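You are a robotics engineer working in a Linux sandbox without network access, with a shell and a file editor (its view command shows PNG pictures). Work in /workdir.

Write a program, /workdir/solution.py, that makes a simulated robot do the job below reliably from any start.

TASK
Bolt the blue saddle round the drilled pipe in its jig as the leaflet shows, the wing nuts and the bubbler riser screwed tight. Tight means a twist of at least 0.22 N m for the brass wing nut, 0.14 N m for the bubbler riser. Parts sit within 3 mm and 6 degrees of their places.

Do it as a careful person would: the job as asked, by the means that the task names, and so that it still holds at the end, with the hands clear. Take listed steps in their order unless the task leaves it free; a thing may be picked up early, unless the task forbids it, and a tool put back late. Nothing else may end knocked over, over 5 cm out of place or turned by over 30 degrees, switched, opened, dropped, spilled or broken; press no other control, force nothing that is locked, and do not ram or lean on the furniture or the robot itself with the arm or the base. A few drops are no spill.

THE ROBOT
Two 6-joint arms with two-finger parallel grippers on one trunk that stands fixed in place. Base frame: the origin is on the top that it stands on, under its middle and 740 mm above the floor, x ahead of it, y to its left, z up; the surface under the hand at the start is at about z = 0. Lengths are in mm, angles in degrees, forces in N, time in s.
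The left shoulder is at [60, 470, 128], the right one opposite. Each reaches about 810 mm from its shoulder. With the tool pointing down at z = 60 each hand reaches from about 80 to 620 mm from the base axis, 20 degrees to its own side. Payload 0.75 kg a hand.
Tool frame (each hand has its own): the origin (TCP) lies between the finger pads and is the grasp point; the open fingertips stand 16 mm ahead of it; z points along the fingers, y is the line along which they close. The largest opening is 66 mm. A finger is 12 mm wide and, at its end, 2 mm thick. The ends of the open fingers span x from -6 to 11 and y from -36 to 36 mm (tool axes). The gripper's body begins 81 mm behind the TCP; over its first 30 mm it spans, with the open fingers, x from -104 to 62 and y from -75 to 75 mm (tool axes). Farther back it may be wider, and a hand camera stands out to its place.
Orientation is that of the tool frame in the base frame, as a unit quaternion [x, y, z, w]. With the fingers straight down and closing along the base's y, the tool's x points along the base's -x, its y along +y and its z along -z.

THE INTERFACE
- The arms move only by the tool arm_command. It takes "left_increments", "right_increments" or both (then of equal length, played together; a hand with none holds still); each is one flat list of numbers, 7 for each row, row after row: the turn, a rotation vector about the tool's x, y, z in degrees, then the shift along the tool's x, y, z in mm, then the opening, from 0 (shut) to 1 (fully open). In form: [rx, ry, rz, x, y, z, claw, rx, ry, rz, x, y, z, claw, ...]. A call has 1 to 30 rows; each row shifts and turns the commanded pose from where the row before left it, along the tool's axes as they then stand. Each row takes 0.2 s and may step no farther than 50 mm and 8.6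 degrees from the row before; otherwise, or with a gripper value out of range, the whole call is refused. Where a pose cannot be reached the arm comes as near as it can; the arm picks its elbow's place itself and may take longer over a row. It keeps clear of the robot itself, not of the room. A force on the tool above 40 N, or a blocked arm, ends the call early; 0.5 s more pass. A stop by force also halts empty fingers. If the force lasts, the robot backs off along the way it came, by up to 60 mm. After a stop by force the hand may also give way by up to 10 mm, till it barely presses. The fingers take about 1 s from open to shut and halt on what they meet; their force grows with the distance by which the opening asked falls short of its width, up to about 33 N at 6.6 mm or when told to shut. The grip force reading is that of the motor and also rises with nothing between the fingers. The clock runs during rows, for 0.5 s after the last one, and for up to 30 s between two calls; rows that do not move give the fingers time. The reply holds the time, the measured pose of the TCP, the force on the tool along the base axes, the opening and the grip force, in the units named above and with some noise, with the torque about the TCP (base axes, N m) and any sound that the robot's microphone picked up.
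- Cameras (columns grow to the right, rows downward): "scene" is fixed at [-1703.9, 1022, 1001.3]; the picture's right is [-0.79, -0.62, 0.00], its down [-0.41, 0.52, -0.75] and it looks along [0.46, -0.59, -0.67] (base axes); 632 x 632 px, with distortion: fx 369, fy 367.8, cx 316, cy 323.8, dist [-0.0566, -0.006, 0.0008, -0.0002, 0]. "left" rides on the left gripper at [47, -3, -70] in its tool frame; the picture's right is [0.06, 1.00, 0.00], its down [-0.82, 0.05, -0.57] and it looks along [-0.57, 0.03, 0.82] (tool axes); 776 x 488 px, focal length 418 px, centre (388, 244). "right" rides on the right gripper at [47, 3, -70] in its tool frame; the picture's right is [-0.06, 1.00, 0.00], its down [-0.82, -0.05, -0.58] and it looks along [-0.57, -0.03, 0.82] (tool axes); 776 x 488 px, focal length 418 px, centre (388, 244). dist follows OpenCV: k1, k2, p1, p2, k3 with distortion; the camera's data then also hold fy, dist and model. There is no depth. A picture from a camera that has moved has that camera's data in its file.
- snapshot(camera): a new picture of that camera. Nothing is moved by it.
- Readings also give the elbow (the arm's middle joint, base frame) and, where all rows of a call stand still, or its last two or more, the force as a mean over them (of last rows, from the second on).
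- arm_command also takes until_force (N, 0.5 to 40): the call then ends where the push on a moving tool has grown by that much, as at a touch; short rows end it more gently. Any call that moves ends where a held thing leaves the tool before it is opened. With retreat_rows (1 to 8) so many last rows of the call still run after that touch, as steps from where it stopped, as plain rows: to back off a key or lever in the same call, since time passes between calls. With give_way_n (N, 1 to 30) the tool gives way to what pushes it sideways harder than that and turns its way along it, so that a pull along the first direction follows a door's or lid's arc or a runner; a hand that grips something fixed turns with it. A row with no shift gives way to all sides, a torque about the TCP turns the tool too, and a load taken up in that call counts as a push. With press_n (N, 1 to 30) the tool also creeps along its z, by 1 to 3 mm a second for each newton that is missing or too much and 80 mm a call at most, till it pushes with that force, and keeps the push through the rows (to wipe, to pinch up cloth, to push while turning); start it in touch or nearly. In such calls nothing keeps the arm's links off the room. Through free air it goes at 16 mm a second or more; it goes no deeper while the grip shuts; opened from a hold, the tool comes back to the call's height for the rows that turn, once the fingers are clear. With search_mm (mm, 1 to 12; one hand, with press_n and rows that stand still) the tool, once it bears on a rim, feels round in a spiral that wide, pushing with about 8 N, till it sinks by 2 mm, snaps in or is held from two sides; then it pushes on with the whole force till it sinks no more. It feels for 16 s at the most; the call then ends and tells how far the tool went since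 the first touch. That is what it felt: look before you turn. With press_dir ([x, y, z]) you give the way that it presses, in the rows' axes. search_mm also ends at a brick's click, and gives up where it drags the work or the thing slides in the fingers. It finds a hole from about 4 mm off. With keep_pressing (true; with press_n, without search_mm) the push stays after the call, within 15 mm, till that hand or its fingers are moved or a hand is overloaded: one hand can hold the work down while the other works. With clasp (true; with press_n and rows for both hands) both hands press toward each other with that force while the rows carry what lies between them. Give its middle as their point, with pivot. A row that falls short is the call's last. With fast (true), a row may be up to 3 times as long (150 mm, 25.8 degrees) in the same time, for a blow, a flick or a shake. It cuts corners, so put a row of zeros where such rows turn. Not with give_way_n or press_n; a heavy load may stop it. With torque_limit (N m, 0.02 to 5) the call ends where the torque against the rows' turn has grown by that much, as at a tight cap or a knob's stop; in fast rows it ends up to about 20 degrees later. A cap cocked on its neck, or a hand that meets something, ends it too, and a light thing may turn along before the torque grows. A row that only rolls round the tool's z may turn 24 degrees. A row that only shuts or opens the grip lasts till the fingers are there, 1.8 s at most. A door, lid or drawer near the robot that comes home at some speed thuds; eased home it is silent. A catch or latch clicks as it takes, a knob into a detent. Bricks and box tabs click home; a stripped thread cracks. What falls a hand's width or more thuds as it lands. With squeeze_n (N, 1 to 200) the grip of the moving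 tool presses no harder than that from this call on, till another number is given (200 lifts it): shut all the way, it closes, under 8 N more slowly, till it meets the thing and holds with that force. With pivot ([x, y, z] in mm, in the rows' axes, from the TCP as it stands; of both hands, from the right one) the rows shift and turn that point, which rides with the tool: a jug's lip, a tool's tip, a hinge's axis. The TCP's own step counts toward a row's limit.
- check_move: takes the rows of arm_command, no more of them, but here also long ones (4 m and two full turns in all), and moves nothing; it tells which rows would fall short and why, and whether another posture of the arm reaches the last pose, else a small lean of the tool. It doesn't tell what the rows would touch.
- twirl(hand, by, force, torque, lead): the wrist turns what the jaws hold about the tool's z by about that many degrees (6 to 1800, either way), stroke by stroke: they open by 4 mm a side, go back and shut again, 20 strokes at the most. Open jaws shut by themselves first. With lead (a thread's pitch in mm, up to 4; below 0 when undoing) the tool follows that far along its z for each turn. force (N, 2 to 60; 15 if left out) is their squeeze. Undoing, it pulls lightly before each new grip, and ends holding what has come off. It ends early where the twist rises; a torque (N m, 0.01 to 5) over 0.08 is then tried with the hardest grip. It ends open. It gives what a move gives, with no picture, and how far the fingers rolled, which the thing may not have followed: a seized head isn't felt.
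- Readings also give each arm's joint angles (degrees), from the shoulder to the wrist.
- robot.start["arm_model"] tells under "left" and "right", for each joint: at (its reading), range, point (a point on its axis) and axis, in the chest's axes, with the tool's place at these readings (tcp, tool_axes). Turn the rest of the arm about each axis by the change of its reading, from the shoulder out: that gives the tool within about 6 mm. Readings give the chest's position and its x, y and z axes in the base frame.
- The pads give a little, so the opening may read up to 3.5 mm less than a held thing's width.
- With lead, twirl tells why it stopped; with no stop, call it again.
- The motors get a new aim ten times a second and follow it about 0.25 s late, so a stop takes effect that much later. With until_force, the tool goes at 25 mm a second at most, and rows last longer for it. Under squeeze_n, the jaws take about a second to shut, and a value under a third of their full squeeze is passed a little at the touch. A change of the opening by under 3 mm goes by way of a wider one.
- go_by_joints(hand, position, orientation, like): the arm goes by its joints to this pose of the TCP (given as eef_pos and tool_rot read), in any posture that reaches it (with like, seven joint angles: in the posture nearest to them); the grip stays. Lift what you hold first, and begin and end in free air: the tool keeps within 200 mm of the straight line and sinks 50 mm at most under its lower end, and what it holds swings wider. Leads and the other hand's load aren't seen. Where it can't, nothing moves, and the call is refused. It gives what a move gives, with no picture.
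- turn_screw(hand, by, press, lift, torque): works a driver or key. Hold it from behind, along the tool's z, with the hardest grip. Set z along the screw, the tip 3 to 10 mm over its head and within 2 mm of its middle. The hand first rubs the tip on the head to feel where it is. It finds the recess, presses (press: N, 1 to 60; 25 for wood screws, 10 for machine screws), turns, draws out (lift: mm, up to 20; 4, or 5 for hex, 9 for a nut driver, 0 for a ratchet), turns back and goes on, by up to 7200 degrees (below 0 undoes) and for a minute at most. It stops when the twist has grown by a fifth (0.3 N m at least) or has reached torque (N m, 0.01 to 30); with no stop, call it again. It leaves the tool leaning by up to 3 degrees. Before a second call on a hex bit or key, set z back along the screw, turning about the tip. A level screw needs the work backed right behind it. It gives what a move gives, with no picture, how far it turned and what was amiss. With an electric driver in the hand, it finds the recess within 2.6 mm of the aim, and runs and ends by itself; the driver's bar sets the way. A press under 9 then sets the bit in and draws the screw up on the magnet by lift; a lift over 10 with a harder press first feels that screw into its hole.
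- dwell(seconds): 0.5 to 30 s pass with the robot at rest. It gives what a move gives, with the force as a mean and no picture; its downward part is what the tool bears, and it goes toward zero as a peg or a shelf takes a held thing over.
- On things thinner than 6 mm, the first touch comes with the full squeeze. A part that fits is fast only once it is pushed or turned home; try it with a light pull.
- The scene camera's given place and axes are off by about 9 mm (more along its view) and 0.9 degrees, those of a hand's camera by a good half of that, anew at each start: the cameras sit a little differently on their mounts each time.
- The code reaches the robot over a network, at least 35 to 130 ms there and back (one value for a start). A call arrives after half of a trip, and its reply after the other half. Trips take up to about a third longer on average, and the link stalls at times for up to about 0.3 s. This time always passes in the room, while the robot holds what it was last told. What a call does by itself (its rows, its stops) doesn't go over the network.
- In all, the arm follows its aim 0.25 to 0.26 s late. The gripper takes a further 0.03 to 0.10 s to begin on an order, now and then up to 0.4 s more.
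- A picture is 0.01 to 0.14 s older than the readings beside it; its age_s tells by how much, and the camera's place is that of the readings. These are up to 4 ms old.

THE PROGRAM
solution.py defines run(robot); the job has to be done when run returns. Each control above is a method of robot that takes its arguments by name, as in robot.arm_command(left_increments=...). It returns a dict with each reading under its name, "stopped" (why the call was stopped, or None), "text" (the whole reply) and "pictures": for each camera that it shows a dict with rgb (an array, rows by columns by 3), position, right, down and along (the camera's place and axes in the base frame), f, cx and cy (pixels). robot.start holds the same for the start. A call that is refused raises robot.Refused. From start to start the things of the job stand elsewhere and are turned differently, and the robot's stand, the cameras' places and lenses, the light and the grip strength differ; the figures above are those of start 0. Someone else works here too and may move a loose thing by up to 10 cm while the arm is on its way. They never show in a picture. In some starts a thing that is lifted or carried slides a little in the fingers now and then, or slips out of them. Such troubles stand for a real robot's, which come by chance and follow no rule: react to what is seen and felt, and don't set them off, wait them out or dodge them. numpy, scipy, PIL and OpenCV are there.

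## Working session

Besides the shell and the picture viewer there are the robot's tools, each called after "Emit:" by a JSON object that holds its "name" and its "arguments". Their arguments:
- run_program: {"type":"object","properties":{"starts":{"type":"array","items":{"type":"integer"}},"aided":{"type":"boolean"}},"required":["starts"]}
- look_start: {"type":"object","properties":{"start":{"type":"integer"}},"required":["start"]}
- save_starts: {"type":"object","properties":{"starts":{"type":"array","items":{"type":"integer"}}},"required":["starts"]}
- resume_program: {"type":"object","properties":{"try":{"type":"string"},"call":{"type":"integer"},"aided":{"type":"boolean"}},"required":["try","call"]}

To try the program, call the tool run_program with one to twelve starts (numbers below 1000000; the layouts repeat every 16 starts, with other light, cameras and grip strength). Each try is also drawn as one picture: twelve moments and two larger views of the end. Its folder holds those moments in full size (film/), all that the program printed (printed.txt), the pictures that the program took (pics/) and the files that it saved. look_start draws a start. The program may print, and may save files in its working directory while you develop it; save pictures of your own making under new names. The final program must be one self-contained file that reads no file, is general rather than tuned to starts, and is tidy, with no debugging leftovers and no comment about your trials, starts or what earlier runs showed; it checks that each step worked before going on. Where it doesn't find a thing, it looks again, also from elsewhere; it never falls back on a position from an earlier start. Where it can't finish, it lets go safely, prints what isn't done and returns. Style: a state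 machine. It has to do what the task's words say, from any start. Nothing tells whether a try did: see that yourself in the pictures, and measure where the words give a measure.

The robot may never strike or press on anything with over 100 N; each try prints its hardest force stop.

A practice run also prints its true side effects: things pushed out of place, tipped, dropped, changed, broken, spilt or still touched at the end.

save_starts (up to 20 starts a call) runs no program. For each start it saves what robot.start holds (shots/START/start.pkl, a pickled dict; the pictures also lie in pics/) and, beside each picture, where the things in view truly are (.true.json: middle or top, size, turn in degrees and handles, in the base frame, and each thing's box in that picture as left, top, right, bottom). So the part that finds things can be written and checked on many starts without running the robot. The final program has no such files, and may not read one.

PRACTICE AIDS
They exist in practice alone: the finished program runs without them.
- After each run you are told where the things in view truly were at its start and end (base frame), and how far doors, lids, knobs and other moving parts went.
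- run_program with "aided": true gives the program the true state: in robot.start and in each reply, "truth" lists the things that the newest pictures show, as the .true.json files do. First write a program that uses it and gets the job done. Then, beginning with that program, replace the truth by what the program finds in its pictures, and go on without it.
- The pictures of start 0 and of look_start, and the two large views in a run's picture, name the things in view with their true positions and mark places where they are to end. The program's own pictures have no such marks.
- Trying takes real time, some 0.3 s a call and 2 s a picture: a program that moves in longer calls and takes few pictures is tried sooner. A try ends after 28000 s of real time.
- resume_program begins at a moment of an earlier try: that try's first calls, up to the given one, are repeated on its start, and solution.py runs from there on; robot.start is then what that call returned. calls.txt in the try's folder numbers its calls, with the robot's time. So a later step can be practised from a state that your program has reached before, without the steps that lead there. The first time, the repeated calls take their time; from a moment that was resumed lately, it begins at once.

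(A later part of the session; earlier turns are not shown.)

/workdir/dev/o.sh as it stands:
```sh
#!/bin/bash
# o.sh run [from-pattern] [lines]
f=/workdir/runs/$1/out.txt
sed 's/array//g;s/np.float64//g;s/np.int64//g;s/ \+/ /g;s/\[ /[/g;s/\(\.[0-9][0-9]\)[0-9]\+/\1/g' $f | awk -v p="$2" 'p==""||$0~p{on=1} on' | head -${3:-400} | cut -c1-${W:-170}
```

```bash
cd /workdir; cat src/i_find.py src/j_room.py
```

```text
# ---------------------------------------------------------------- finding things in pictures

def hiders(picture, thing, others):
    """Those of the other things that may stand between the camera and this one."""
    eye, sight = picture.camera[:3, 3], thing.middle - picture.camera[:3, 3]
    line = eye + np.linspace(0, 1, 30)[:, None] * sight
    return [other.body(picture) for other in others if other.distance(line).min() < thing.kind.size]


def best_views(pictures, thing, others, count):
    """The pictures that show most of a thing."""
    points = apply(thing.pose, thing.mesh.cloud[::max(1, len(thing.mesh.cloud) // 40)])
    worth = []
    for picture in pictures:
        seen = apply(picture.view, points)
        shown = picture.shows(picture.project(seen)) & (seen[:, 2] > 20)
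        shown[shown] = ~hidden(seen[shown], hiders(picture, thing, others))
        worth.append((shown.mean() > 0.4) * shown.mean() ** 2 / norm(seen.mean(0)))
    return [pictures[i] for i in np.argsort(worth)[::-1][:count] if worth[i] > 0]


def hue_share(pictures, thing, others=()):
    """The share of a thing's visible surface that has its hues."""
    shares = []
    for picture in pictures:
        mask = picture.silhouette([thing.body(picture)]) & ~picture.blind
        pixels = np.argwhere(cv2.erode(mask.astype(np.uint8), np.ones((3, 3))))[:, ::-1]
        shares += [picture.likeness(thing.kind.hues.values(), pixels).mean()] if len(pixels) else []
    return float(np.mean(shares)) if shares else 0.0


def refine(pictures, thing, sigmas, others=(), reaches=(4, 2.5, 1.5, 1.0, 1.0), centre=None):
    """The thing fitted to the pictures. The sigmas tell how far it may be off along and about the axes of centre."""
    centre = pose(*thing.middle) if centre is None else centre
    screens = [(p, *body, False) for p in pictures for body in hiders(p, thing, others)]

    def placed(x):
        return centre @ pose(*x) @ inv(centre) @ thing.pose

    fit = Fit(lambda x: [(p, thing.mesh, p.view @ placed(x), True) for p in pictures] + screens,
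              np.zeros(6), np.zeros(6), precision(sigmas), reaches, spacing=3.0 if thing.kind.size < 30 else 6.0)
    support = sum(fit.support[i] * fit.seen[i] for i in fit.seen) / (sum(fit.seen.values()) + 15)
    fitted = Thing(thing.mesh, placed(fit.x), thing.kind)
    fitted.support, fitted.share = support, hue_share(pictures, fitted)
    fitted.last = np.float64(fit.support.get(len(pictures) - 1, 0))
    fitted.merit = support * min(1.0, 0.3 + 1.5 * fitted.share)
    return fitted


def identify(pictures, kind, point, span, attitudes, others=(), keep=2):
    """The likeliest pose of a thing whose middle lies within span of a point of the table, or None."""
    views = best_views(pictures, Thing(kind.mesh, pose(*point) @ attitudes[0], kind), others, 3)
    if not views:
        return None
    scale = min(norm(apply(p.view, [*point, 10])) for p in views) / views[0].f
    spread = 4 if max(kind.size / 12, span / 8) > 2 * scale else 2
    shifts = grid(*[about(span, 0.8 * spread * scale)] * 2, [0])
    ranking = []
    for attitude in attitudes:
        start = pose(*point) @ attitude
        outlines = [Outline(p, kind.mesh, p.view @ start, spacing=max(3, kind.size / scale / 9)) for p in views]
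        merit = sum(o.weights.sum() * o.sweep(o.picture.view @ start, shifts @ o.picture.camera[:3, :3], spread)
                    for o in outlines) / (sum(o.weights.sum() for o in outlines) + 5)
        ranking.append((merit.max(), pose(*shifts[merit.argmax()]) @ start))
    ranking.sort(key=lambda entry: -entry[0])
    fits = []
    for _, place in ranking[:keep]:
        lean = 0.5 if lean_of(place) < 1 else 5
        fits.append(refine(views, Thing(kind.mesh, place, kind), (5, 5, 1.5, lean, lean, 10), others))
    return max(fits, key=lambda thing: thing.merit)


def turned_to_hole(pictures, pipe):
    """The pipe rolled so that its hole is where the pictures show it, or else at the side that they don't show."""
    axes = pose(*pipe.pose[:3, 3], rz=np.degrees(np.arctan2(pipe.pose[1, 0], pipe.pose[0, 0])))
    rolls, disc = about(180, 2), np.r_[circle(2, PIPE_RADIUS, 4), circle(4.2, PIPE_RADIUS - 0.5, 8)]
    places = [axes @ pose(x, rx=roll) for x, roll in grid(about(6, 2), rolls)]
    spots = np.array([apply(place, disc) for place in places])
    total, views = np.zeros(len(places)), np.zeros(len(places))
    for picture in pictures:
        pixels = [picture.project(apply(picture.view, spots + x * axes[:3, 0])) for x in (0, -15, 15)]
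        hole, left, right = (picture.look_up(picture.smooth[..., 1], p).mean(1) + 10 for p in pixels)
        facing = (unit(picture.camera[:3, 3] - spots[:, 0]) * [place[:3, 2] for place in places]).sum(1)
        weight = np.all([picture.shows(p).all(1) for p in pixels], 0) * np.maximum(facing - 0.25, 0)
        total, views = total + weight * (1 - hole / np.minimum(left, right)), views + weight
    darkness = total / (views + 0.1)
    best = darkness.argmax() if darkness.max() > 0.25 else (views - 1e-3 * np.array([lean_of(p) for p in places])).argmin()
    print('  hole', darkness.max().round(2), six(inv(axes) @ places[best]))  #dbg
    return Thing(PIPE, places[best], PIPES, pipe.merit)


def roll_by_print(picture, axes):
    """How far the pipe is rolled about the x of some level axes, told by the red print along it; None if none shows."""
    angles, ends = about(80, 1), np.r_[-80:-46:0.5, 46:80:0.5]
    normals = np.c_[0 * angles, -np.sin(np.radians(angles)), np.cos(np.radians(angles))] @ axes[:3, :3].T
    spots = axes[:3, 3] + PIPE_RADIUS * normals[:, None] + ends[:, None] * axes[:3, 0]
    pixels = picture.project(apply(picture.view, spots))
    shown = picture.shows(pixels) & ((unit(picture.camera[:3, 3] - spots) * normals[:, None]).sum(-1) > 0.2)
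    chroma = picture.look_up(picture.chroma, pixels)
    shown &= chroma[..., 0] > chroma[..., 1] - 0.1
    if shown.sum() < 500:
        return None
    ink = shown * np.clip(chroma.sum(-1) - np.median(chroma[shown].sum(-1)) - 0.04, 0, 0.3)
    ink = ink.sum(1) / (shown.sum(1) + 10)
    near = np.abs(angles - angles[np.convolve(ink, np.ones(19), "same").argmax()]) < 14
    print('  ink', ink[near].mean().round(3), ink[~near].mean().round(3), shown[near].sum(1).min())  #dbg
    if ink[near].mean() < 0.008 + 3 * ink[~near].mean() or shown[near].sum(1).min() < 30:
        return None
    middle = np.average(angles[near], weights=ink[near])
    return middle - np.sign(middle) * PRINT_ANGLE


def blobs(pictures, kind, known, area, count):
    """Points of the table, within area (x0, x1, y0, y1), round which the pictures show a kind's hues."""
    step = max(2.0, kind.radius / 10)
    xs, ys = np.arange(*area[:2], step), np.arange(*area[2:], step)
    points = grid(xs, ys)
    sums = np.zeros((len(kind.hues), 2, len(points)))
    for picture in pictures:
        taken = picture.silhouette([thing.body(picture) for thing in known], 3)
        for (total, views), (height, hue) in zip(sums, kind.hues.items()):
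            seen = apply(picture.view, np.c_[points, np.full(len(points), height)])
            pixels = picture.project(seen)
            shown = np.flatnonzero(picture.shows(pixels) & (seen[:, 2] > 20) & ~picture.look_up(taken, pixels))
            weight = (300 / norm(seen[shown])) ** 2
            total[shown] += weight * picture.likeness([hue], pixels[shown])
            views[shown] += weight

    def share(layer, radius):
        total, views = (cv2.GaussianBlur(a.reshape(len(xs), -1), (0, 0), radius / 2 / step).ravel() for a in layer)
        return total / (views + 0.25)

    merit = np.max([share(layer, kind.radius) - share(layer, 3 * kind.radius) for layer in sums], 0)
    for thing in known:
        if thing.mesh is LEAFLET:
            merit[thing.distance(np.c_[points, np.ones(len(points))]) < 14] = 0
    found = []
    while len(found) < count and merit.max() > 0.02:
        found.append(points[merit.argmax()])
        merit[norm(points - found[-1]) < min(1.8 * kind.radius, 60)] = 0
    return found


def search(pictures, kind, known, area, count=1, fallen=False):
    """Up to count things of a kind in an area, the likeliest first."""
    boards = [thing for thing in known if thing.mesh in BOARDS and (fallen or thing.mesh is RACK and kind.size < 20)]
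    known = [thing for thing in known if thing not in boards]
    span = 9 if kind.size < 50 else 0.45 * kind.size
    found = []
    for point in blobs(pictures, kind, known, area, 6 if fallen else 14):
        attitudes = kind.upright
        if fallen:
            floor = max([BOARDS[board.mesh] for board in boards if board.distance([*point, 1]) < 0], default=0)
            attitudes = attitudes + [pose(z=floor) @ attitude for attitude in kind.fallen + (attitudes if floor else [])]
        found = sorted(filter(None, [*found, identify(pictures, kind, point, span, attitudes, known)]), key=lambda t: -t.merit)
        found = [t for i, t in enumerate(found) if all(norm(t.middle - u.middle) > 12 for u in found[:i])][:count]
        if len(found) == count and found[-1].merit > 0.7:
            break
    found = [thing for thing in found if thing.merit > 0.45]
    return [turned_to_hole(pictures, pipe) for pipe in found] if kind is PIPES else found


def mat_hue(pictures):
    """The hue of the bench's mat, which fills most of the pictures."""
    chroma = np.concatenate([picture.chroma[~picture.blind][::50] for picture in pictures])
    counts, xs, ys = np.histogram2d(*chroma.T, bins=about(0.8, 0.02))
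    i, k = np.unravel_index(cv2.GaussianBlur(counts, (0, 0), 1.5).argmax(), counts.shape)
    return xs[i] + 0.01, ys[k] + 0.01, 0.07


def mat_share(pictures, points):
    """For each row of points, the share of the mat in what the pictures show there."""
    hue, total, views = mat_hue(pictures), 0, 1
    for picture in pictures:
        seen = apply(picture.view, points)
        pixels = picture.project(seen)
        shown = picture.shows(pixels) & (seen[..., 2] > 20)
        total, views = total + (shown * picture.likeness([hue], pixels)).sum(-1), views + shown.sum(-1)
    return total / views


def spot_leaflet(pictures, near):
    """A leaflet that stands at the edge of the bench."""
    shifts, best = grid(about(130, 3), about(260, 8), [0]), (0, pose(*near))
    face = grid([5], about(200, 40), [0, 40, 80]) @ [[1, 0, 0], [0, 1, 0], [0.58, 0, 1]]
    covered = np.exp(-8 * mat_share(pictures, face + [*near, 0] + shifts[:, None]))
    for yaw in about(7.5, 1.5):
        start = pose(*near, rz=yaw)
        merit = covered * sum(Outline(p, LEAFLET, p.view @ start, spacing=25, whole=True).sweep(
            p.view @ start, shifts @ p.camera[:3, :3], 4) for p in pictures)
        best = max(best, (merit.max(), pose(*shifts[merit.argmax()]) @ start), key=lambda entry: entry[0])
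    return Thing(LEAFLET, best[1], merit=best[0])


def free_spot(pictures, things):
    """A patch of bare mat, in easy reach, on which a part can be set down."""
    spots = np.array([radial(azimuth, radius, 0)[:3, 3] for azimuth, radius in grid(range(-25, 90, 4), range(240, 480, 20))])
    room = np.min([thing.distance(spots + 4 * UP) for thing in things], 0)
    bare = mat_share(pictures, spots[:, None] + np.concatenate([circle(radius, 0, 12) for radius in (20, 45, 70)]))
    return spots[(np.minimum(room, 130) + 200 * bare - np.abs(norm(spots[:, :2] - SHOULDER[:2]) - 350) / 5).argmax()]
# ---------------------------------------------------------------- keeping clear of things

CRUISE, HOVER, TOUCH = 100.0, 50.0, 1.5


class Space:
    """The room that some things and the table leave free. The table may be touched."""

    def __init__(self, things):
        self.points = np.concatenate([apply(thing.pose, thing.mesh.cloud) for thing in things]).astype(np.float32).T.copy()

    def gaps(self, tool, solids):
        """For each solid that rides with the tool, its distance from the nearest thing or the table, 20 at most."""
        view, out = inv(tool).astype(np.float32), []
        points = view[:3, :3] @ self.points + view[:3, 3:]
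        points = points[:, (np.abs(points[:2]) < 150).all(0)]
        for solid in solids:
            corners = solid.rings.reshape(-1, 3)
            near = points[:, ((points > corners.min(0)[:, None] - 20) & (points < corners.max(0)[:, None] + 20)).all(0)]
            out.append(min((solid.planes[:, :3] @ near + solid.planes[:, 3:]).max(0).min(initial=20),
                           apply(tool, corners)[:, 2].min() + TOUCH))
        return np.array(out)

    def crowding(self, tool, opening):
        """A cost that grows as the hand nears things. The blades of the fingers may come closest."""
        gaps = self.gaps(tool, hand_solids(opening))
        blades, rest = gaps[:2].min(), gaps[2:].min()
        if blades < 0.3 or rest < 5:
            return np.inf
        return (max(4 - blades, 0) / 2) ** 2 + (max(18 - rest, 0) / 6) ** 2


def raised(arm, tool, height):
    """The pose lifted by height, and drawn in as far as the arm's reach then demands."""
    inward = unit(SHOULDER[:2] - tool[:2, 3])
    for drawn in np.arange(0, 200, 10) if height > 0 else ():
        lifted = pose(*drawn * inward, height) @ tool
        if arm.strain(lifted) < 4:
            return lifted
    return tool


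def route(arm, space, goal, solids):
    """The lowest way to a pose that passes well clear of all things."""
    start = arm.tool
    corners = np.concatenate([solid.rings.reshape(-1, 3) for solid in solids])
    floor = CRUISE if norm(goal[:2, 3] - start[:2, 3]) > 60 else 0
    best = (-np.inf, None)
    for level in np.arange(floor, 290, 20):
        ends = [raised(arm, t, level - apply(t, corners)[:, 2].min()) for t in (start, goal)]
        across = arm.arc(*ends, 42, 7.5)
        least = min(space.gaps(t, solids).min() for t in [ends[0], *across])
        if least > best[0]:
            best = least, arm.path(start, ends[0], 30, 7.5) + across + across[-1:] + arm.path(ends[1], goal, 25, 7.5)
        if least > 18:
            break
    if best[0] < 3:
        raise Trouble("there is no free way")
    return best[1]


def helix(arm, axis, hold, wrists, heights):
    """Tool poses that keep a held part on an upright axis, for some angles of the wrist and heights of the part."""
    zero = arm.joints(axis @ inv(hold))[5]
    return [axis @ pose(z=z, rz=zero - wrist) @ inv(hold) for wrist, z in np.broadcast(wrists, heights)]


# ---------------------------------------------------------------- choosing grips

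def awkwardness(arm, tool, back):
    """How badly a pose suits the arm, and the pose from which it is approached."""
    lean = lean_of(tool @ DOWN)
    return arm.strain(tool) + 0.5 * arm.strain(back) + (lean / 22) ** 2 if lean < 65 else np.inf


def choose_grip(arm, space, thing, grips, leaving):
    """The grip, if any, that best suits the place where a thing is and the cost of leaving it elsewhere."""
    itself = Space([thing])

    def reach(grip):
        tool = thing.pose @ grip.tool
        return grip.cost + awkwardness(arm, tool, tool @ pose(z=-HOVER))

    def room(grip):
        tool = thing.pose @ grip.tool
        if itself.gaps(tool, hand_solids(grip.width + 3)).min() < 0.2:
            return np.inf
        return space.crowding(tool, grip.opening) + space.crowding(tool @ pose(z=-HOVER), FULL_OPENING)

    def key(grip):
        yaw, tilt, roll = grip.angles
        return grip.handle, grip.pad[2], yaw % (thing.kind.period or 15), tilt, roll

    alike = {key(grip): grip for grip in grips}
    leave = cache(lambda k: leaving(alike[k]))
    grip, cost = cheapest(grips, reach, room, lambda grip: leave(key(grip)))
    print('  grip', thing.kind.name, round(cost, 1), grip and (grip.point, grip.pad, grip.angles))  #dbg
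    return grip


def choose_goal(arm, space, goals, grip, hold, penalty=lambda goal: 0):
    """Of some poses for a held part, the one at which the hand best lets go, and its cost."""
    return cheapest(goals, penalty, lambda goal: awkwardness(arm, goal @ inv(hold), pose(z=HOVER) @ goal @ inv(hold)),
                    lambda goal: space.crowding(pose(z=0.5) @ goal @ inv(hold), grip.width + 6))


LEANS = np.array([pose(rx=roll) @ pose(ry=tilt) @ DOWN for roll, tilt in grid(about(48, 12), about(60, 6))])


def choose_rest(arm, space, kind, spot, grip, hold):
    """The pose at which to let go of a part on the table so that it settles most nearly upright, and its cost."""
    attitudes = LEANS @ hold
    ups = attitudes[:, 2, :3]
    rests = kind.settled(ups)
    falls = angle_between(ups, rests)
    costs = angle_between(rests, UP) / 3 + (falls / 10) ** 2 + (angle_between(LEANS[:, :3, 2], -UP) / 22) ** 2
    corners = apply(inv(hold), np.concatenate([solid.rings.reshape(-1, 3) for solid in hand_solids(grip.width + 6)[2:]]))
    clear = (ups @ corners.T).min(1) > (ups @ kind.mesh.points.T).min(1) + 4
    sure = angle_between(kind.settled(unit(ups + 0.4 * (ups - rests))), rests) < 10
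    penalties, goals = {}, []
    for i in sorted(np.flatnonzero(clear & sure), key=lambda i: costs[i])[:3]:
        place = kind.grounded(attitudes[i] @ pose(0, 0, 0, *unit(swing_to(rests[i], ups[i])) * min(falls[i], 3)))
        for yaw in range(0, 360, 45):
            goals.append(pose(*spot, rz=yaw) @ place)
            penalties[id(goals[-1])] = costs[i]
    return choose_goal(arm, space, goals, grip, hold, lambda goal: penalties[id(goal)])
```

```bash
cd /workdir; W=230 dev/o.sh 022_start8 "true_pipe wing" 140
```

```text
>> true_pipe wing nut 514.2
 ink 0.04 0.0 68
 roll 2.79 0.97 [([301.0, -190.0, 48.0], -90.0, 0, [31.0, 65.0])]
>> choose wing nut 520.0
== choose wing nut @ call 371 shot 96
>> tighten wing nut 520.0
 seated wing nut 0.77 0.8 [0. -0.85 -0.97 1.18 -0.28 -0.29] [40.3 -0.43 62.74 0.2 0.17 -112.33] [([260.0, -190.0, 74.0], 78.0, 0, [63.0, 86.0]), ([340.0, -190.0, 74.0], -112.0, 0, [63.0, 86.0])]
 drive True 6.5 124.4 [0.0, 0.02, 0.11] [2.1, 2.1, -2.0] [1.02 -0.56 5.1 ] 15.7 [([260.0, -190.0, 74.0], 78.0, 0, [63.0, 86.0]), ([341.0, -190.0, 74.0], 142.0, 1, [62.0, 86.0])]
 drive True 6.2 124.4 [-0.03, 0.08, 0.05] [2.8, 3.3, -1.5] [0.72 -0.57 4.52] 16.0 [([260.0, -190.0, 74.0], 78.0, 0, [63.0, 86.0]), ([341.0, -190.0, 73.0], -38.0, 1, [61.0, 85.0])]
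 drive True 5.6 124.3 [-0.04, 0.0, 0.1] [2.7, 3.4, -1.2] [0.57 -1.61 3.37] 16.3 [([260.0, -190.0, 74.0], 78.0, 0, [63.0, 86.0]), ([340.0, -190.0, 73.0], 142.0, 0, [61.0, 84.0])]
 drive True 4.9 124.4 [-0.03, 0.04, 0.05] [3.4, 2.0, -1.9] [0.22 -0.49 3.82] 16.1 [([260.0, -190.0, 74.0], 78.0, 0, [63.0, 86.0]), ([340.0, -190.0, 72.0], -38.0, 1, [60.0, 84.0])]
 drive True 4.3 124.4 [-0.02, 0.06, 0.09] [2.8, 3.2, -1.7] [0.24 -0.8 2.89] 16.2 [([260.0, -190.0, 74.0], 78.0, 0, [63.0, 86.0]), ([340.0, -190.0, 72.0], 142.0, 0, [60.0, 83.0])]
>> choose wing nut 555.7
== choose wing nut @ call 385 shot 97
>> tighten wing nut 555.7
 seated wing nut 0.78 0.79 [-0.07 -0.61 -0.27 1.1 -0.32 0.04] [-39.77 -0.57 63.11 0.08 -0.33 -101.9 ] [([260.0, -190.0, 74.0], 78.0, 0, [63.0, 86.0]), ([340.0, -190.0, 71.0], 145.0, 0, [60.0, 83.0])]
 drive True 6.9 124.3 [0.02, -0.01, 0.1] [2.2, 2.5, -1.1] [0.76 -0.04 5.31] 15.7 [([260.0, -190.0, 74.0], -29.0, 0, [62.0, 86.0]), ([340.0, -190.0, 71.0], 145.0, 0, [60.0, 83.0])]
 drive True 6.5 124.2 [-0.05, -0.06, 0.07] [1.4, 2.1, -1.2] [0.35 -0.03 6.39] 15.8 [([260.0, -190.0, 73.0], 152.0, 0, [62.0, 85.0]), ([340.0, -190.0, 71.0], 145.0, 0, [60.0, 83.0])]
 drive True 5.9 124.6 [-0.04, 0.05, 0.08] [2.4, 3.0, -0.7] [-0.79 0.03 5.47] 15.7 [([259.0, -190.0, 73.0], -28.0, 1, [61.0, 85.0]), ([340.0, -190.0, 71.0], 145.0, 0, [60.0, 83.0])]
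 drive True 5.3 124.3 [-0.03, 0.03, 0.07] [2.2, 3.7, 0.9] [0.01 0.28 4.41] 15.7 [([260.0, -190.0, 72.0], 152.0, 0, [60.0, 84.0]), ([340.0, -190.0, 71.0], 145.0, 0, [60.0, 83.0])]
 drive True 4.7 124.2 [-0.02, 0.02, 0.1] [1.7, 3.9, -0.3] [0.18 -0.1 3.93] 15.9 [([260.0, -190.0, 71.0], -28.0, 1, [60.0, 83.0]), ([340.0, -190.0, 71.0], 145.0, 0, [60.0, 83.0])]
>> choose wing nut 591.0
== choose wing nut @ call 399 shot 98
>> tighten wing nut 591.0
 seated wing nut 0.7 0.75 [0.45 0.2 0.18 -0.51 -0.48 3.27] [-39.32 -0.14 60.42 -0.38 -0.6 -25.42] [([260.0, -190.0, 71.0], -25.0, 0, [60.0, 83.0]), ([340.0, -190.0, 71.0], 145.0, 0, [60.0, 83.0])]
 drive True 4.2 124.5 [0.05, -0.02, 0.06] [1.3, 3.0, -1.5] [0.56 -0.53 3.18] 15.9 [([260.0, -190.0, 71.0], 151.0, 1, [59.0, 83.0]), ([340.0, -190.0, 71.0], 145.0, 0, [60.0, 83.0])]
 drive True 3.6 124.5 [-0.02, 0.01, 0.08] [2.7, 2.9, 0.9] [1.44 -0.61 3.42] 16.1 [([260.0, -190.0, 70.0], -28.0, 1, [58.0, 82.0]), ([340.0, -190.0, 71.0], 145.0, 0, [60.0, 83.0])]
 drive True 3.0 124.7 [0.03, 0.0, 0.06] [0.2, 2.6, -0.8] [0.35 0.09 1.65] 15.8 [([260.0, -190.0, 70.0], 151.0, 0, [58.0, 81.0]), ([340.0, -190.0, 71.0], 145.0, 0, [60.0, 83.0])]
 drive True 2.3 124.6 [-0.01, 0.0, 0.06] [2.8, 4.3, -3.0] [-0.48 -0.2 2.18] 16.2 [([260.0, -190.0, 69.0], -28.0, 1, [57.0, 81.0]), ([340.0, -190.0, 71.0], 145.0, 0, [60.0, 83.0])]
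 drive True 1.7 124.4 [-0.01, -0.03, 0.11] [1.3, 4.4, -2.2] [-0.78 -0.23 -0.14] 15.8 [([260.0, -191.0, 68.0], 151.0, 1, [57.0, 80.0]), ([340.0, -190.0, 71.0], 145.0, 0, [60.0, 83.0])]
>> choose wing nut 632.9
== choose wing nut @ call 413 shot 99
>> tighten wing nut 632.9
 seated wing nut 0.81 0.81 [0.05 -0.69 0.64 -0.19 -0.33 2.52] [40.76 -0.3 60.52 -0.08 -0.38 -35.37] [([340.0, -190.0, 71.0], 145.0, 0, [60.0, 83.0])]
 drive True 4.3 124.4 [0.04, -0.02, 0.08] [2.3, 2.5, 0.1] [0.29 0.12 4.05] 16.1 [([341.0, -190.0, 71.0], -36.0, 1, [59.0, 83.0])]
 drive True 3.7 124.3 [0.02, -0.05, 0.09] [2.4, 3.2, -1.1] [0.67 -0.47 3.16] 15.9 [([340.0, -190.0, 70.0], 143.0, 1, [58.0, 82.0])]
 drive True 3.1 124.2 [-0.02, -0.05, 0.08] [3.3, 3.7, 0.5] [-0.11 -0.41 3.26] 15.9 [([340.0, -190.0, 70.0], -37.0, 1, [58.0, 81.0])]
 drive True 2.4 124.0 [-0.02, 0.0, 0.1] [3.5, 2.8, -0.7] [-0.02 -0.63 1.56] 15.7 [([340.0, -190.0, 69.0], 143.0, 1, [57.0, 81.0])]
 drive True 1.8 124.1 [-0.09, 0.01, 0.1] [3.5, 3.8, -1.3] [0.22 -1.14 1.15] 15.7 [([340.0, -190.0, 68.0], -37.0, 1, [57.0, 80.0])]
>> choose wing nut 673.5
== choose wing nut @ call 427 shot 100
>> tighten wing nut 673.5
 seated wing nut 0.74 0.76 [-0.42 -0.61 -0.13 0.53 1.25 4.57] [40.28 -0.21 57.25 0.1 1.38 -33.06] [([340.0, -190.0, 68.0], -33.0, 0, [57.0, 80.0])]
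 drive True 1.1 124.6 [-0.02, 0.0, 0.13] [3.7, 2.3, -1.2] [0.31 -1.11 0.35] 15.9 [([340.0, -190.0, 68.0], 143.0, 0, [56.0, 80.0])]
 ! 434 stopped in row 20 (right hand): the torque grew by the amount asked; the commanded pose is now the measured one ["right joints allow a turn about the tool's z of: [130.0, -210.0]", 'stopped in row 20 (right hand): the torqu
 drive False 0.4 38.6 [-0.07, 0.03, -0.02] [0.5, 0.9, -0.4] [0.15 -0.13 0.47] 15.8 [([340.0, -190.0, 68.0], 49.0, 1, [56.0, 79.0])]
 twist 42.6 41.9 [-0.11, 0.11, 0.23] 16.8 3.6
 twist 46.6 45.8 [-0.13, 0.12, 0.28] 16.8 4.1
 twist 50.6 49.6 [-0.15, 0.09, 0.29] 16.7 5.2
 twist 54.6 53.4 [-0.07, 0.01, 0.31] 16.7 5.1
 twist 58.6 57.7 [-0.04, -0.08, 0.33] 17.2 5.5
 twist 62.6 61.4 [-0.03, -0.08, 0.35] 17.2 5.2
 twist 66.6 65.7 [0.04, -0.11, 0.34] 17.1 6.4
 twist 70.6 69.4 [-0.1, -0.02, 0.42] 17.2 6.1
 twist 74.6 73.7 [-0.16, 0.13, 0.35] 17.2 6.8
 twist 78.6 77.6 [-0.14, -0.07, 0.43] 17.2 10.0
 twist 82.6 81.4 [-0.04, 0.02, 0.44] 17.8 10.2
>> choose wing nut 715.2
== choose wing nut @ call 448 shot 101
>> tighten wing nut 715.2
 seated wing nut 0.7 0.77 [0.11 0.16 0.52 -0.2 0.58 4.23] [-39.66 -0.18 57.81 -0.34 0.52 -24.64] [([260.0, -190.0, 69.0], 155.0, 1, [57.0, 81.0]), ([340.0, -190.0, 68.0], 11.0, 1, [56.0, 80.0])]
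 ! 453 stopped in row 9 (right hand): the torque grew by the amount asked; the commanded pose is now the measured one ["right joints allow a turn about the tool's z of: [220.0, -120.0]", 'stopped in row 9 (right hand): the torque 
 drive False 1.6 -54.8 [0.01, -0.04, 0.05] [-1.1, -0.6, 1.7] [-0.15 1.02 -0.9 ] 16.7 [([260.0, -190.0, 69.0], 152.0, 1, [57.0, 81.0]), ([340.0, -190.0, 68.0], 11.0, 1, [56.0, 80.0])]
 twist -50.8 -50.7 [0.12, 0.16, 0.38] 17.3 7.4
 twist -46.8 -47.3 [0.02, 0.11, 0.44] 17.4 7.7
>> choose wing nut 731.0
== choose bubbler riser @ call 458 shot 102
>> fetch bubbler riser 731.0
 grip bubbler riser 1.2 (([0., 0., 72.]), ([2.5, 0. , 8. ]), ((15), (0), (0)))
 pick 16 0.46 0.47 [0.27 -0.04 -0.33 0.32 -0.29 6.29]
 pick 2 0.48 0.49 [-0.08 -0.08 0.23 -0.13 -0.05 5.28]
 settled [-1.3 0.52 -0.79 0.25 0.23 -0.04]
 shut 25.9 32.6 [-1.49 0.42 -0.41 0.23 0.35 -0.04]
 load 0.56 25.9 [-0.07 -0.73 -0.2 0.54 0.2 0.54]
>> fit bubbler riser 742.9
 load 0.62 25.7 [0.13 -0.29 -0.19 0.19 0.01 0.6 ]
 seated saddle outlet 0.6 0.63 [-0.49 0.54 -0.03 0.1 -0.92 0.11] [0.5 -0.01 48.67 0.69 0.33 90.1 ] [([301.0, -190.0, 72.0], 90.0, 1, [49.0, 94.0])]
 load 0.62 25.7 [0.07 0.03 -0.07 -0.04 -0.01 0.7 ]
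 gate 13.5 (0, 0) [-0. -0.] jig 0.81 [-0.09 0.31 16.04 -0.23 0.21 0.34]
 at [-0.22 0.64 8.1 -0.86 0.89 0.33] [0.4, -0.1, 2.8]
 regrip 25.8 [0.52 -0.19 7.69 0.18 -0.04 -152.92] [([301.0, -190.0, 132.0], -150.0, 1, [88.0, 176.0])]
 drive True 6.5 159.8 [-0.1, 0.14, 0.06] [2.6, 1.3, 0.7] [0.02 -1.05 5.82] 25.8 [([301.0, -191.0, 131.0], -109.0, 0, [87.0, 175.0])]
>> check bubbler riser 777.6
 seated bubbler riser 0.53 0.53 [-0.52 -0.55 -2. -0.53 0.82 0.06] [0.48 -0.74 88. -1.15 0.01 -112.12] [([301.0, -190.0, 131.0], -109.0, 0, [87.0, 175.0])]
>> choose bubbler riser 777.6
== choose bubbler riser @ call 489 shot 108
>> tighten bubbler riser 777.6
 seated bubbler riser 0.48 0.48 [-0.21 0.19 -1.26 0.29 -0.04 -0.02] [0.27 -0.55 86.74 -0.92 0.27 -112.14] [([301.0, -190.0, 131.0], -109.0, 0, [87.0, 175.0])]
 drive True 5.7 159.5 [0.01, 0.07, 0.06] [4.0, 3.4, -1.1] [-0.56 -0.36 2.12] 25.8 [([300.0, -190.0, 130.0], -69.0, 0, [86.0, 174.0])]
 drive True 4.1 159.8 [-0.06, 0.02, 0.09] [3.1, 1.3, -0.8] [0.87 -0.98 3.08] 25.6 [([301.0, -191.0, 127.0], -31.0, 1, [83.0, 172.0])]
 ! 503 stopped in row 16 (right hand): the torque grew by the amount asked; the commanded pose is now the measured one ["right joints allow a turn about the tool's z of: [220.0, -130.0]", 'stopped in row 16 (right hand): the torqu
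 drive False 2.5 -45.6 [-0.05, 0.16, -0.29] [0.0, 1.4, 1.4] [0.91 1.91 3.35] 26.0 [([301.0, -191.0, 127.0], -144.0, 1, [83.0, 171.0])]
 twist -41.6 -42.3 [0.03, 0.03, 0.26] 26.0 32.9
 twist -37.6 -38.5 [-0.07, -0.02, 0.28] 26.0 32.8
 twist -33.6 -34.9 [-0.08, 0.03, 0.51] 26.0 33.1
>> choose bubbler riser 830.3
== choose @ call 509 shot 109
>> finish None 830.3
Done: the saddle is bolted round the pipe; the wing nuts and the riser are tight.
 seated bubbler riser 0.51 0.51 [0.66 0.08 0.56 0.29 -0.21 0.01] [0.93 -0.47 83.45 -0.53 0.42 -112.13] [([301.0, -191.0, 127.0], -151.0, 1, [83.0, 171.0])]
 ! 515 stopped in row 3 (right hand): the torque grew by the amount asked; the commanded pose is now the measured one ["right joints allow a turn about the tool's z of: [330.0, -10.0]", 'stopped in row 3 (right hand): the torque g
 drive False 2.4 -157.4 [-0.05, 0.14, -0.3] [0.0, 0.7, 0.2] [0.44 0.82 3.78] 25.8 [([301.0, -189.0, 127.0], -148.0, 1, [83.0, 171.0])]
 over -153.4 -154.2 [-0.11, 0.07, 0.3] 25.6 [([301.0, -189.0, 127.0], -148.0, 1, [83.0, 171.0])]
 over -149.4 -150.4 [-0.1, 0.0, 0.37] 25.6 [([301.0, -189.0, 127.0], -151.0, 1, [82.0, 171.0])]
 over -145.4 -146.6 [0.11, -0.13, 0.47] 25.6 [([301.0, -190.0, 127.0], -151.0, 1, [82.0, 171.0])]
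 over -141.4 -142.6 [0.03, 0.01, 0.48] 25.7 [([301.0, -190.0, 127.0], -151.0, 1, [82.0, 171.0])]
 over -137.4 -138.3 [-0.06, 0.03, 0.37] 26.0 [([301.0, -190.0, 127.0], -151.0, 1, [82.0, 171.0])]
 over -133.4 -134.0 [0.08, -0.07, 0.29] 25.9 [([301.0, -190.0, 127.0], -151.0, 1, [82.0, 171.0])]
 over -129.4 -130.3 [-0.04, -0.03, 0.25] 25.9 [([301.0, -190.0, 127.0], -151.0, 1, [82.0, 171.0])]
 over -125.4 -126.4 [-0.03, -0.04, 0.42] 25.7 [([301.0, -190.0, 127.0], -151.0, 1, [82.0, 171.0])]
 over -121.4 -122.3 [-0.29, 0.07, 0.47] 25.7 [([301.0, -190.0, 127.0], -151.0, 1, [82.0, 171.0])]
 over -117.4 -118.4 [-0.1, 0.02, 0.43] 25.8 [([301.0, -190.0, 127.0], -151.0, 1, [82.0, 171.0])]
 over -113.4 -114.2 [-0.01, -0.1, 0.39] 25.8 [([301.0, -190.0, 127.0], -151.0, 1, [82.0, 171.0])]
 over -109.4 -110.0 [-0.12, -0.05, 0.36] 25.7 [([301.0, -190.0, 127.0], -151.0, 1, [82.0, 171.0])]
 over -105.4 -105.8 [0.07, -0.08, 0.34] 25.7 [([301.0, -191.0, 127.0], -151.0, 1, [82.0, 171.0])]
 over -101.4 -102.6 [0.05, -0.01, 0.45] 25.7 [([301.0, -191.0, 127.0], -151.0, 1, [83.0, 171.0])]
 over -97.4 -98.9 [-0.31, 0.14, 0.53] 25.5 [([301.0, -191.0, 127.0], -151.0, 1, [83.0, 171.0])]
 over -93.4 -94.1 [-0.19, 0.09, 0.41] 25.9 [([301.0, -191.0, 127.0], -151.0, 1, [82.0, 171.0])]
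 over -89.4 -89.9 [-0.07, -0.04, 0.34] 25.9 [([301.0, -191.0, 127.0], -151.0, 1, [82.0, 171.0])]
 over -85.4 -86.1 [-0.05, 0.01, 0.24] 25.8 [([301.0, -191.0, 127.0], -151.0, 1, [83.0, 171.0])]
 over -81.4 -82.0 [-0.08, 0.12, 0.34] 26.0 [([301.0, -191.0, 127.0], -151.0, 1, [83.0, 171.0])]
 over -77.4 -78.4 [-0.03, 0.15, 0.48] 25.7 [([301.0, -191.0, 127.0], -151.0, 1, [83.0, 171.0])]
 over -73.4 -74.4 [-0.06, -0.03, 0.44] 25.8 [([301.0, -191.0, 127.0], -151.0, 1, [83.0, 171.0])]
 over -69.4 -70.2 [-0.07, 0.05, 0.39] 25.8 [([301.0, -191.0, 127.0], -151.0, 1, [83.0, 171.0])]
 over -65.4 -66.2 [-0.07, 0.02, 0.34] 25.7 [([301.0, -191.0, 127.0], -151.0, 1, [83.0, 171.0])]
 over -61.4 -62.3 [-0.04, 0.01, 0.31] 25.7 [([301.0, -191.0, 127.0], -151.0, 1, [83.0, 171.0])]
 over -57.4 -58.1 [-0.02, 0.2, 0.39] 26.0 [([301.0, -191.0, 127.0], -151.0, 1, [83.0, 171.0])]
 over -53.4 -54.7 [0.03, -0.02, 0.5] 25.8 [([300.0, -191.0, 127.0], -151.0, 1, [83.0, 172.0])]
 over -49.4 -50.3 [-0.03, 0.1, 0.45] 25.9 [([300.0, -191.0, 127.0], -151.0, 1, [83.0, 172.0])]
 over -45.4 -46.6 [-0.09, 0.08, 0.36] 25.9 [([300.0, -191.0, 127.0], -151.0, 1, [83.0, 172.0])]
 over -41.4 -42.5 [0.0, 0.12, 0.28] 25.7 [([300.0, -191.0, 127.0], -151.0, 1, [83.0, 172.0])]
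 over -37.4 -38.6 [-0.03, 0.1, 0.35] 25.8 [([300.0, -191.0, 127.0], -151.0, 1, [83.0, 172.0])]
 over -33.4 -34.5 [-0.01, 0.1, 0.43] 25.8 [([300.0, -191.0, 127.0], -151.0, 1, [83.0, 172.0])]
 over -29.4 -30.8 [-0.01, 0.17, 0.49] 25.8 [([300.0, -191.0, 127.0], -151.0, 1, [83.0, 172.0])]
 over -25.4 -26.7 [-0.1, 0.09, 0.42] 25.9 [([300.0, -191.0, 127.0], -151.0, 0, [83.0, 172.0])]
 over -21.4 -22.8 [0.04, -0.05, 0.35] 25.9 [([300.0, -191.0, 127.0], -151.0, 1, [83.0, 172.0])]
 over -17.4 -18.3 [0.03, 0.07, 0.3] 25.8 [([300.0, -191.0, 127.0], -151.0, 0, [83.0, 171.0])]
 over -13.4 -14.6 [0.04, 0.02, 0.39] 25.7 [([300.0, -190.0, 127.0], -151.0, 0, [83.0, 171.0])]
 over -9.4 -11.1 [0.08, 0.05, 0.49] 25.7 [([300.0, -190.0, 127.0], -151.0, 0, [83.0, 171.0])]
 over -5.4 -7.1 [-0.06, 0.33, 0.55] 25.6 [([300.0, -190.0, 127.0], -151.0, 0, [83.0, 171.0])]
```

```bash
cd /workdir; W=230 dev/o.sh 022_start8 "over 100\.\|over 10[0-9]\." 60; cat runs/022_start8/calls.txt | tail -15 | cut -c1-200
```

```text
 over 102.6 100.9 [-0.12, 0.18, 0.44] 26.1 [([301.0, -190.0, 127.0], -151.0, 1, [82.0, 171.0])]
 over 106.6 104.5 [-0.12, 0.03, 0.46] 26.2 [([301.0, -190.0, 127.0], -151.0, 1, [82.0, 171.0])]
 over 110.6 108.8 [-0.16, 0.22, 0.38] 26.2 [([301.0, -190.0, 127.0], -151.0, 1, [82.0, 171.0])]
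 over 114.6 113.0 [-0.14, 0.23, 0.34] 26.2 [([301.0, -190.0, 127.0], -151.0, 1, [82.0, 171.0])]
 over 118.6 117.0 [-0.15, 0.15, 0.31] 26.1 [([301.0, -190.0, 127.0], -151.0, 1, [82.0, 171.0])]
 over 122.6 121.1 [-0.06, 0.17, 0.41] 26.1 [([301.0, -190.0, 127.0], -151.0, 1, [82.0, 171.0])]
 over 126.6 124.5 [-0.12, 0.06, 0.51] 26.1 [([301.0, -190.0, 127.0], -151.0, 1, [82.0, 171.0])]
 over 130.6 128.8 [-0.13, 0.13, 0.49] 26.2 [([301.0, -190.0, 127.0], -151.0, 1, [82.0, 171.0])]
 over 134.6 132.8 [0.0, -0.02, 0.3] 26.2 [([301.0, -190.0, 127.0], -151.0, 1, [82.0, 171.0])]
 over 138.6 137.0 [-0.03, 0.09, 0.28] 25.6 [([301.0, -190.0, 127.0], -151.0, 1, [83.0, 171.0])]
 over 142.6 141.1 [-0.01, 0.08, 0.34] 25.6 [([301.0, -190.0, 127.0], -151.0, 1, [83.0, 171.0])]
 over 146.6 145.1 [-0.05, 0.21, 0.43] 26.3 [([301.0, -190.0, 127.0], -151.0, 0, [83.0, 171.0])]
 over 150.6 148.9 [-0.12, 0.24, 0.45] 26.3 [([301.0, -190.0, 127.0], -151.0, 0, [83.0, 171.0])]
 over 154.6 153.1 [-0.1, 0.03, 0.39] 26.4 [([300.0, -191.0, 127.0], -151.0, 1, [83.0, 171.0])]
 over 158.6 157.4 [0.09, 0.03, 0.35] 26.4 [([300.0, -191.0, 127.0], -151.0, 1, [83.0, 172.0])]
 over 162.6 161.3 [0.07, 0.03, 0.24] 26.3 [([300.0, -191.0, 127.0], -151.0, 1, [83.0, 171.0])]
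 over 166.6 165.5 [0.04, 0.11, 0.36] 25.8 [([300.0, -190.0, 127.0], -151.0, 0, [83.0, 171.0])]
 seated wing nut 0.65 0.71 [0.59 -0.1 -0.3 -0.34 -0.29 5.33] [-39.18 -0.43 57.46 -0.52 0.31 148.21] [([260.0, -190.0, 69.0], 148.0, 1, [57.0, 81.0]), ([340.0, -190.0, 68.0], 12.0, 1, [56.0, 80.0])]
 ! 604 stopped in row 4 (right hand): the torque grew by the amount asked; the commanded pose is now the measured one ["right joints allow a turn about the tool's z of: [250.0, -100.0]", 'stopped in row 4 (right hand): the torque 
 drive False 1.3 -76.1 [-0.06, -0.07, -0.03] [0.1, 0.1, -0.7] [-3.53 4.9 1.06] 15.7 [([261.0, -191.0, 71.0], 148.0, 2, [59.0, 83.0]), ([341.0, -191.0, 68.0], 12.0, 2, [56.0, 80.0])]
 over -72.1 -71.4 [-0.18, -0.11, 0.27] 16.2 [([262.0, -191.0, 73.0], 148.0, 4, [60.0, 85.0]), ([341.0, -191.0, 68.0], 12.0, 4, [56.0, 81.0])]
 over -68.1 -67.5 [0.04, -0.15, 0.18] 16.3 [([262.0, -191.0, 74.0], 148.0, 5, [61.0, 87.0]), ([342.0, -191.0, 68.0], 12.0, 5, [55.0, 81.0])]
 over -64.1 -63.5 [0.03, -0.1, 0.16] 16.6 [([262.0, -192.0, 75.0], 148.0, 5, [62.0, 88.0]), ([342.0, -191.0, 69.0], 12.0, 5, [55.0, 82.0])]
 over -60.1 -59.3 [0.12, 0.03, 0.16] 17.1 [([263.0, -192.0, 75.0], 148.0, 6, [62.0, 89.0]), ([342.0, -192.0, 69.0], 12.0, 6, [55.0, 82.0])]
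 over -56.1 -55.5 [0.13, -0.07, 0.27] 17.2 [([263.0, -192.0, 76.0], 148.0, 6, [62.0, 89.0]), ([342.0, -192.0, 69.0], 12.0, 6, [55.0, 82.0])]
 over -52.1 -51.9 [-0.49, -0.16, 0.55] 17.0 [([263.0, -192.0, 76.0], 148.0, 6, [63.0, 90.0]), ([342.0, -192.0, 69.0], 12.0, 6, [56.0, 83.0])]
 ! 611 stopped in row 3 (right hand): the held thing left the tool; the commanded pose is now the measured one ["right joints allow a turn about the tool's z of: [220.0, -120.0]", 'stopped in row 3 (right hand): the held thing lef
 over -48.1 -48.1 [-0.03, -0.11, 0.06] 16.3 [([263.0, -192.0, 78.0], 148.0, 7, [65.0, 92.0]), ([343.0, -192.0, 70.0], 12.0, 7, [56.0, 84.0])]
600 946.9 s arm_command
601 947.0 s snapshot
602 948.1 s arm_command
603 949.1 s arm_command
604 950.8 s arm_command
605 952.0 s arm_command
606 953.2 s arm_command
607 954.4 s arm_command
608 955.5 s arm_command
609 957.3 s arm_command
610 958.5 s arm_command
611 960.0 s arm_command
612 961.2 s arm_command
613 962.8 s arm_command
614 963.6 s go_by_jointsawk: warning: escape sequence `\.' treated as plain `.'
awk: warning: escape sequence `\|' treated as plain `|'
```

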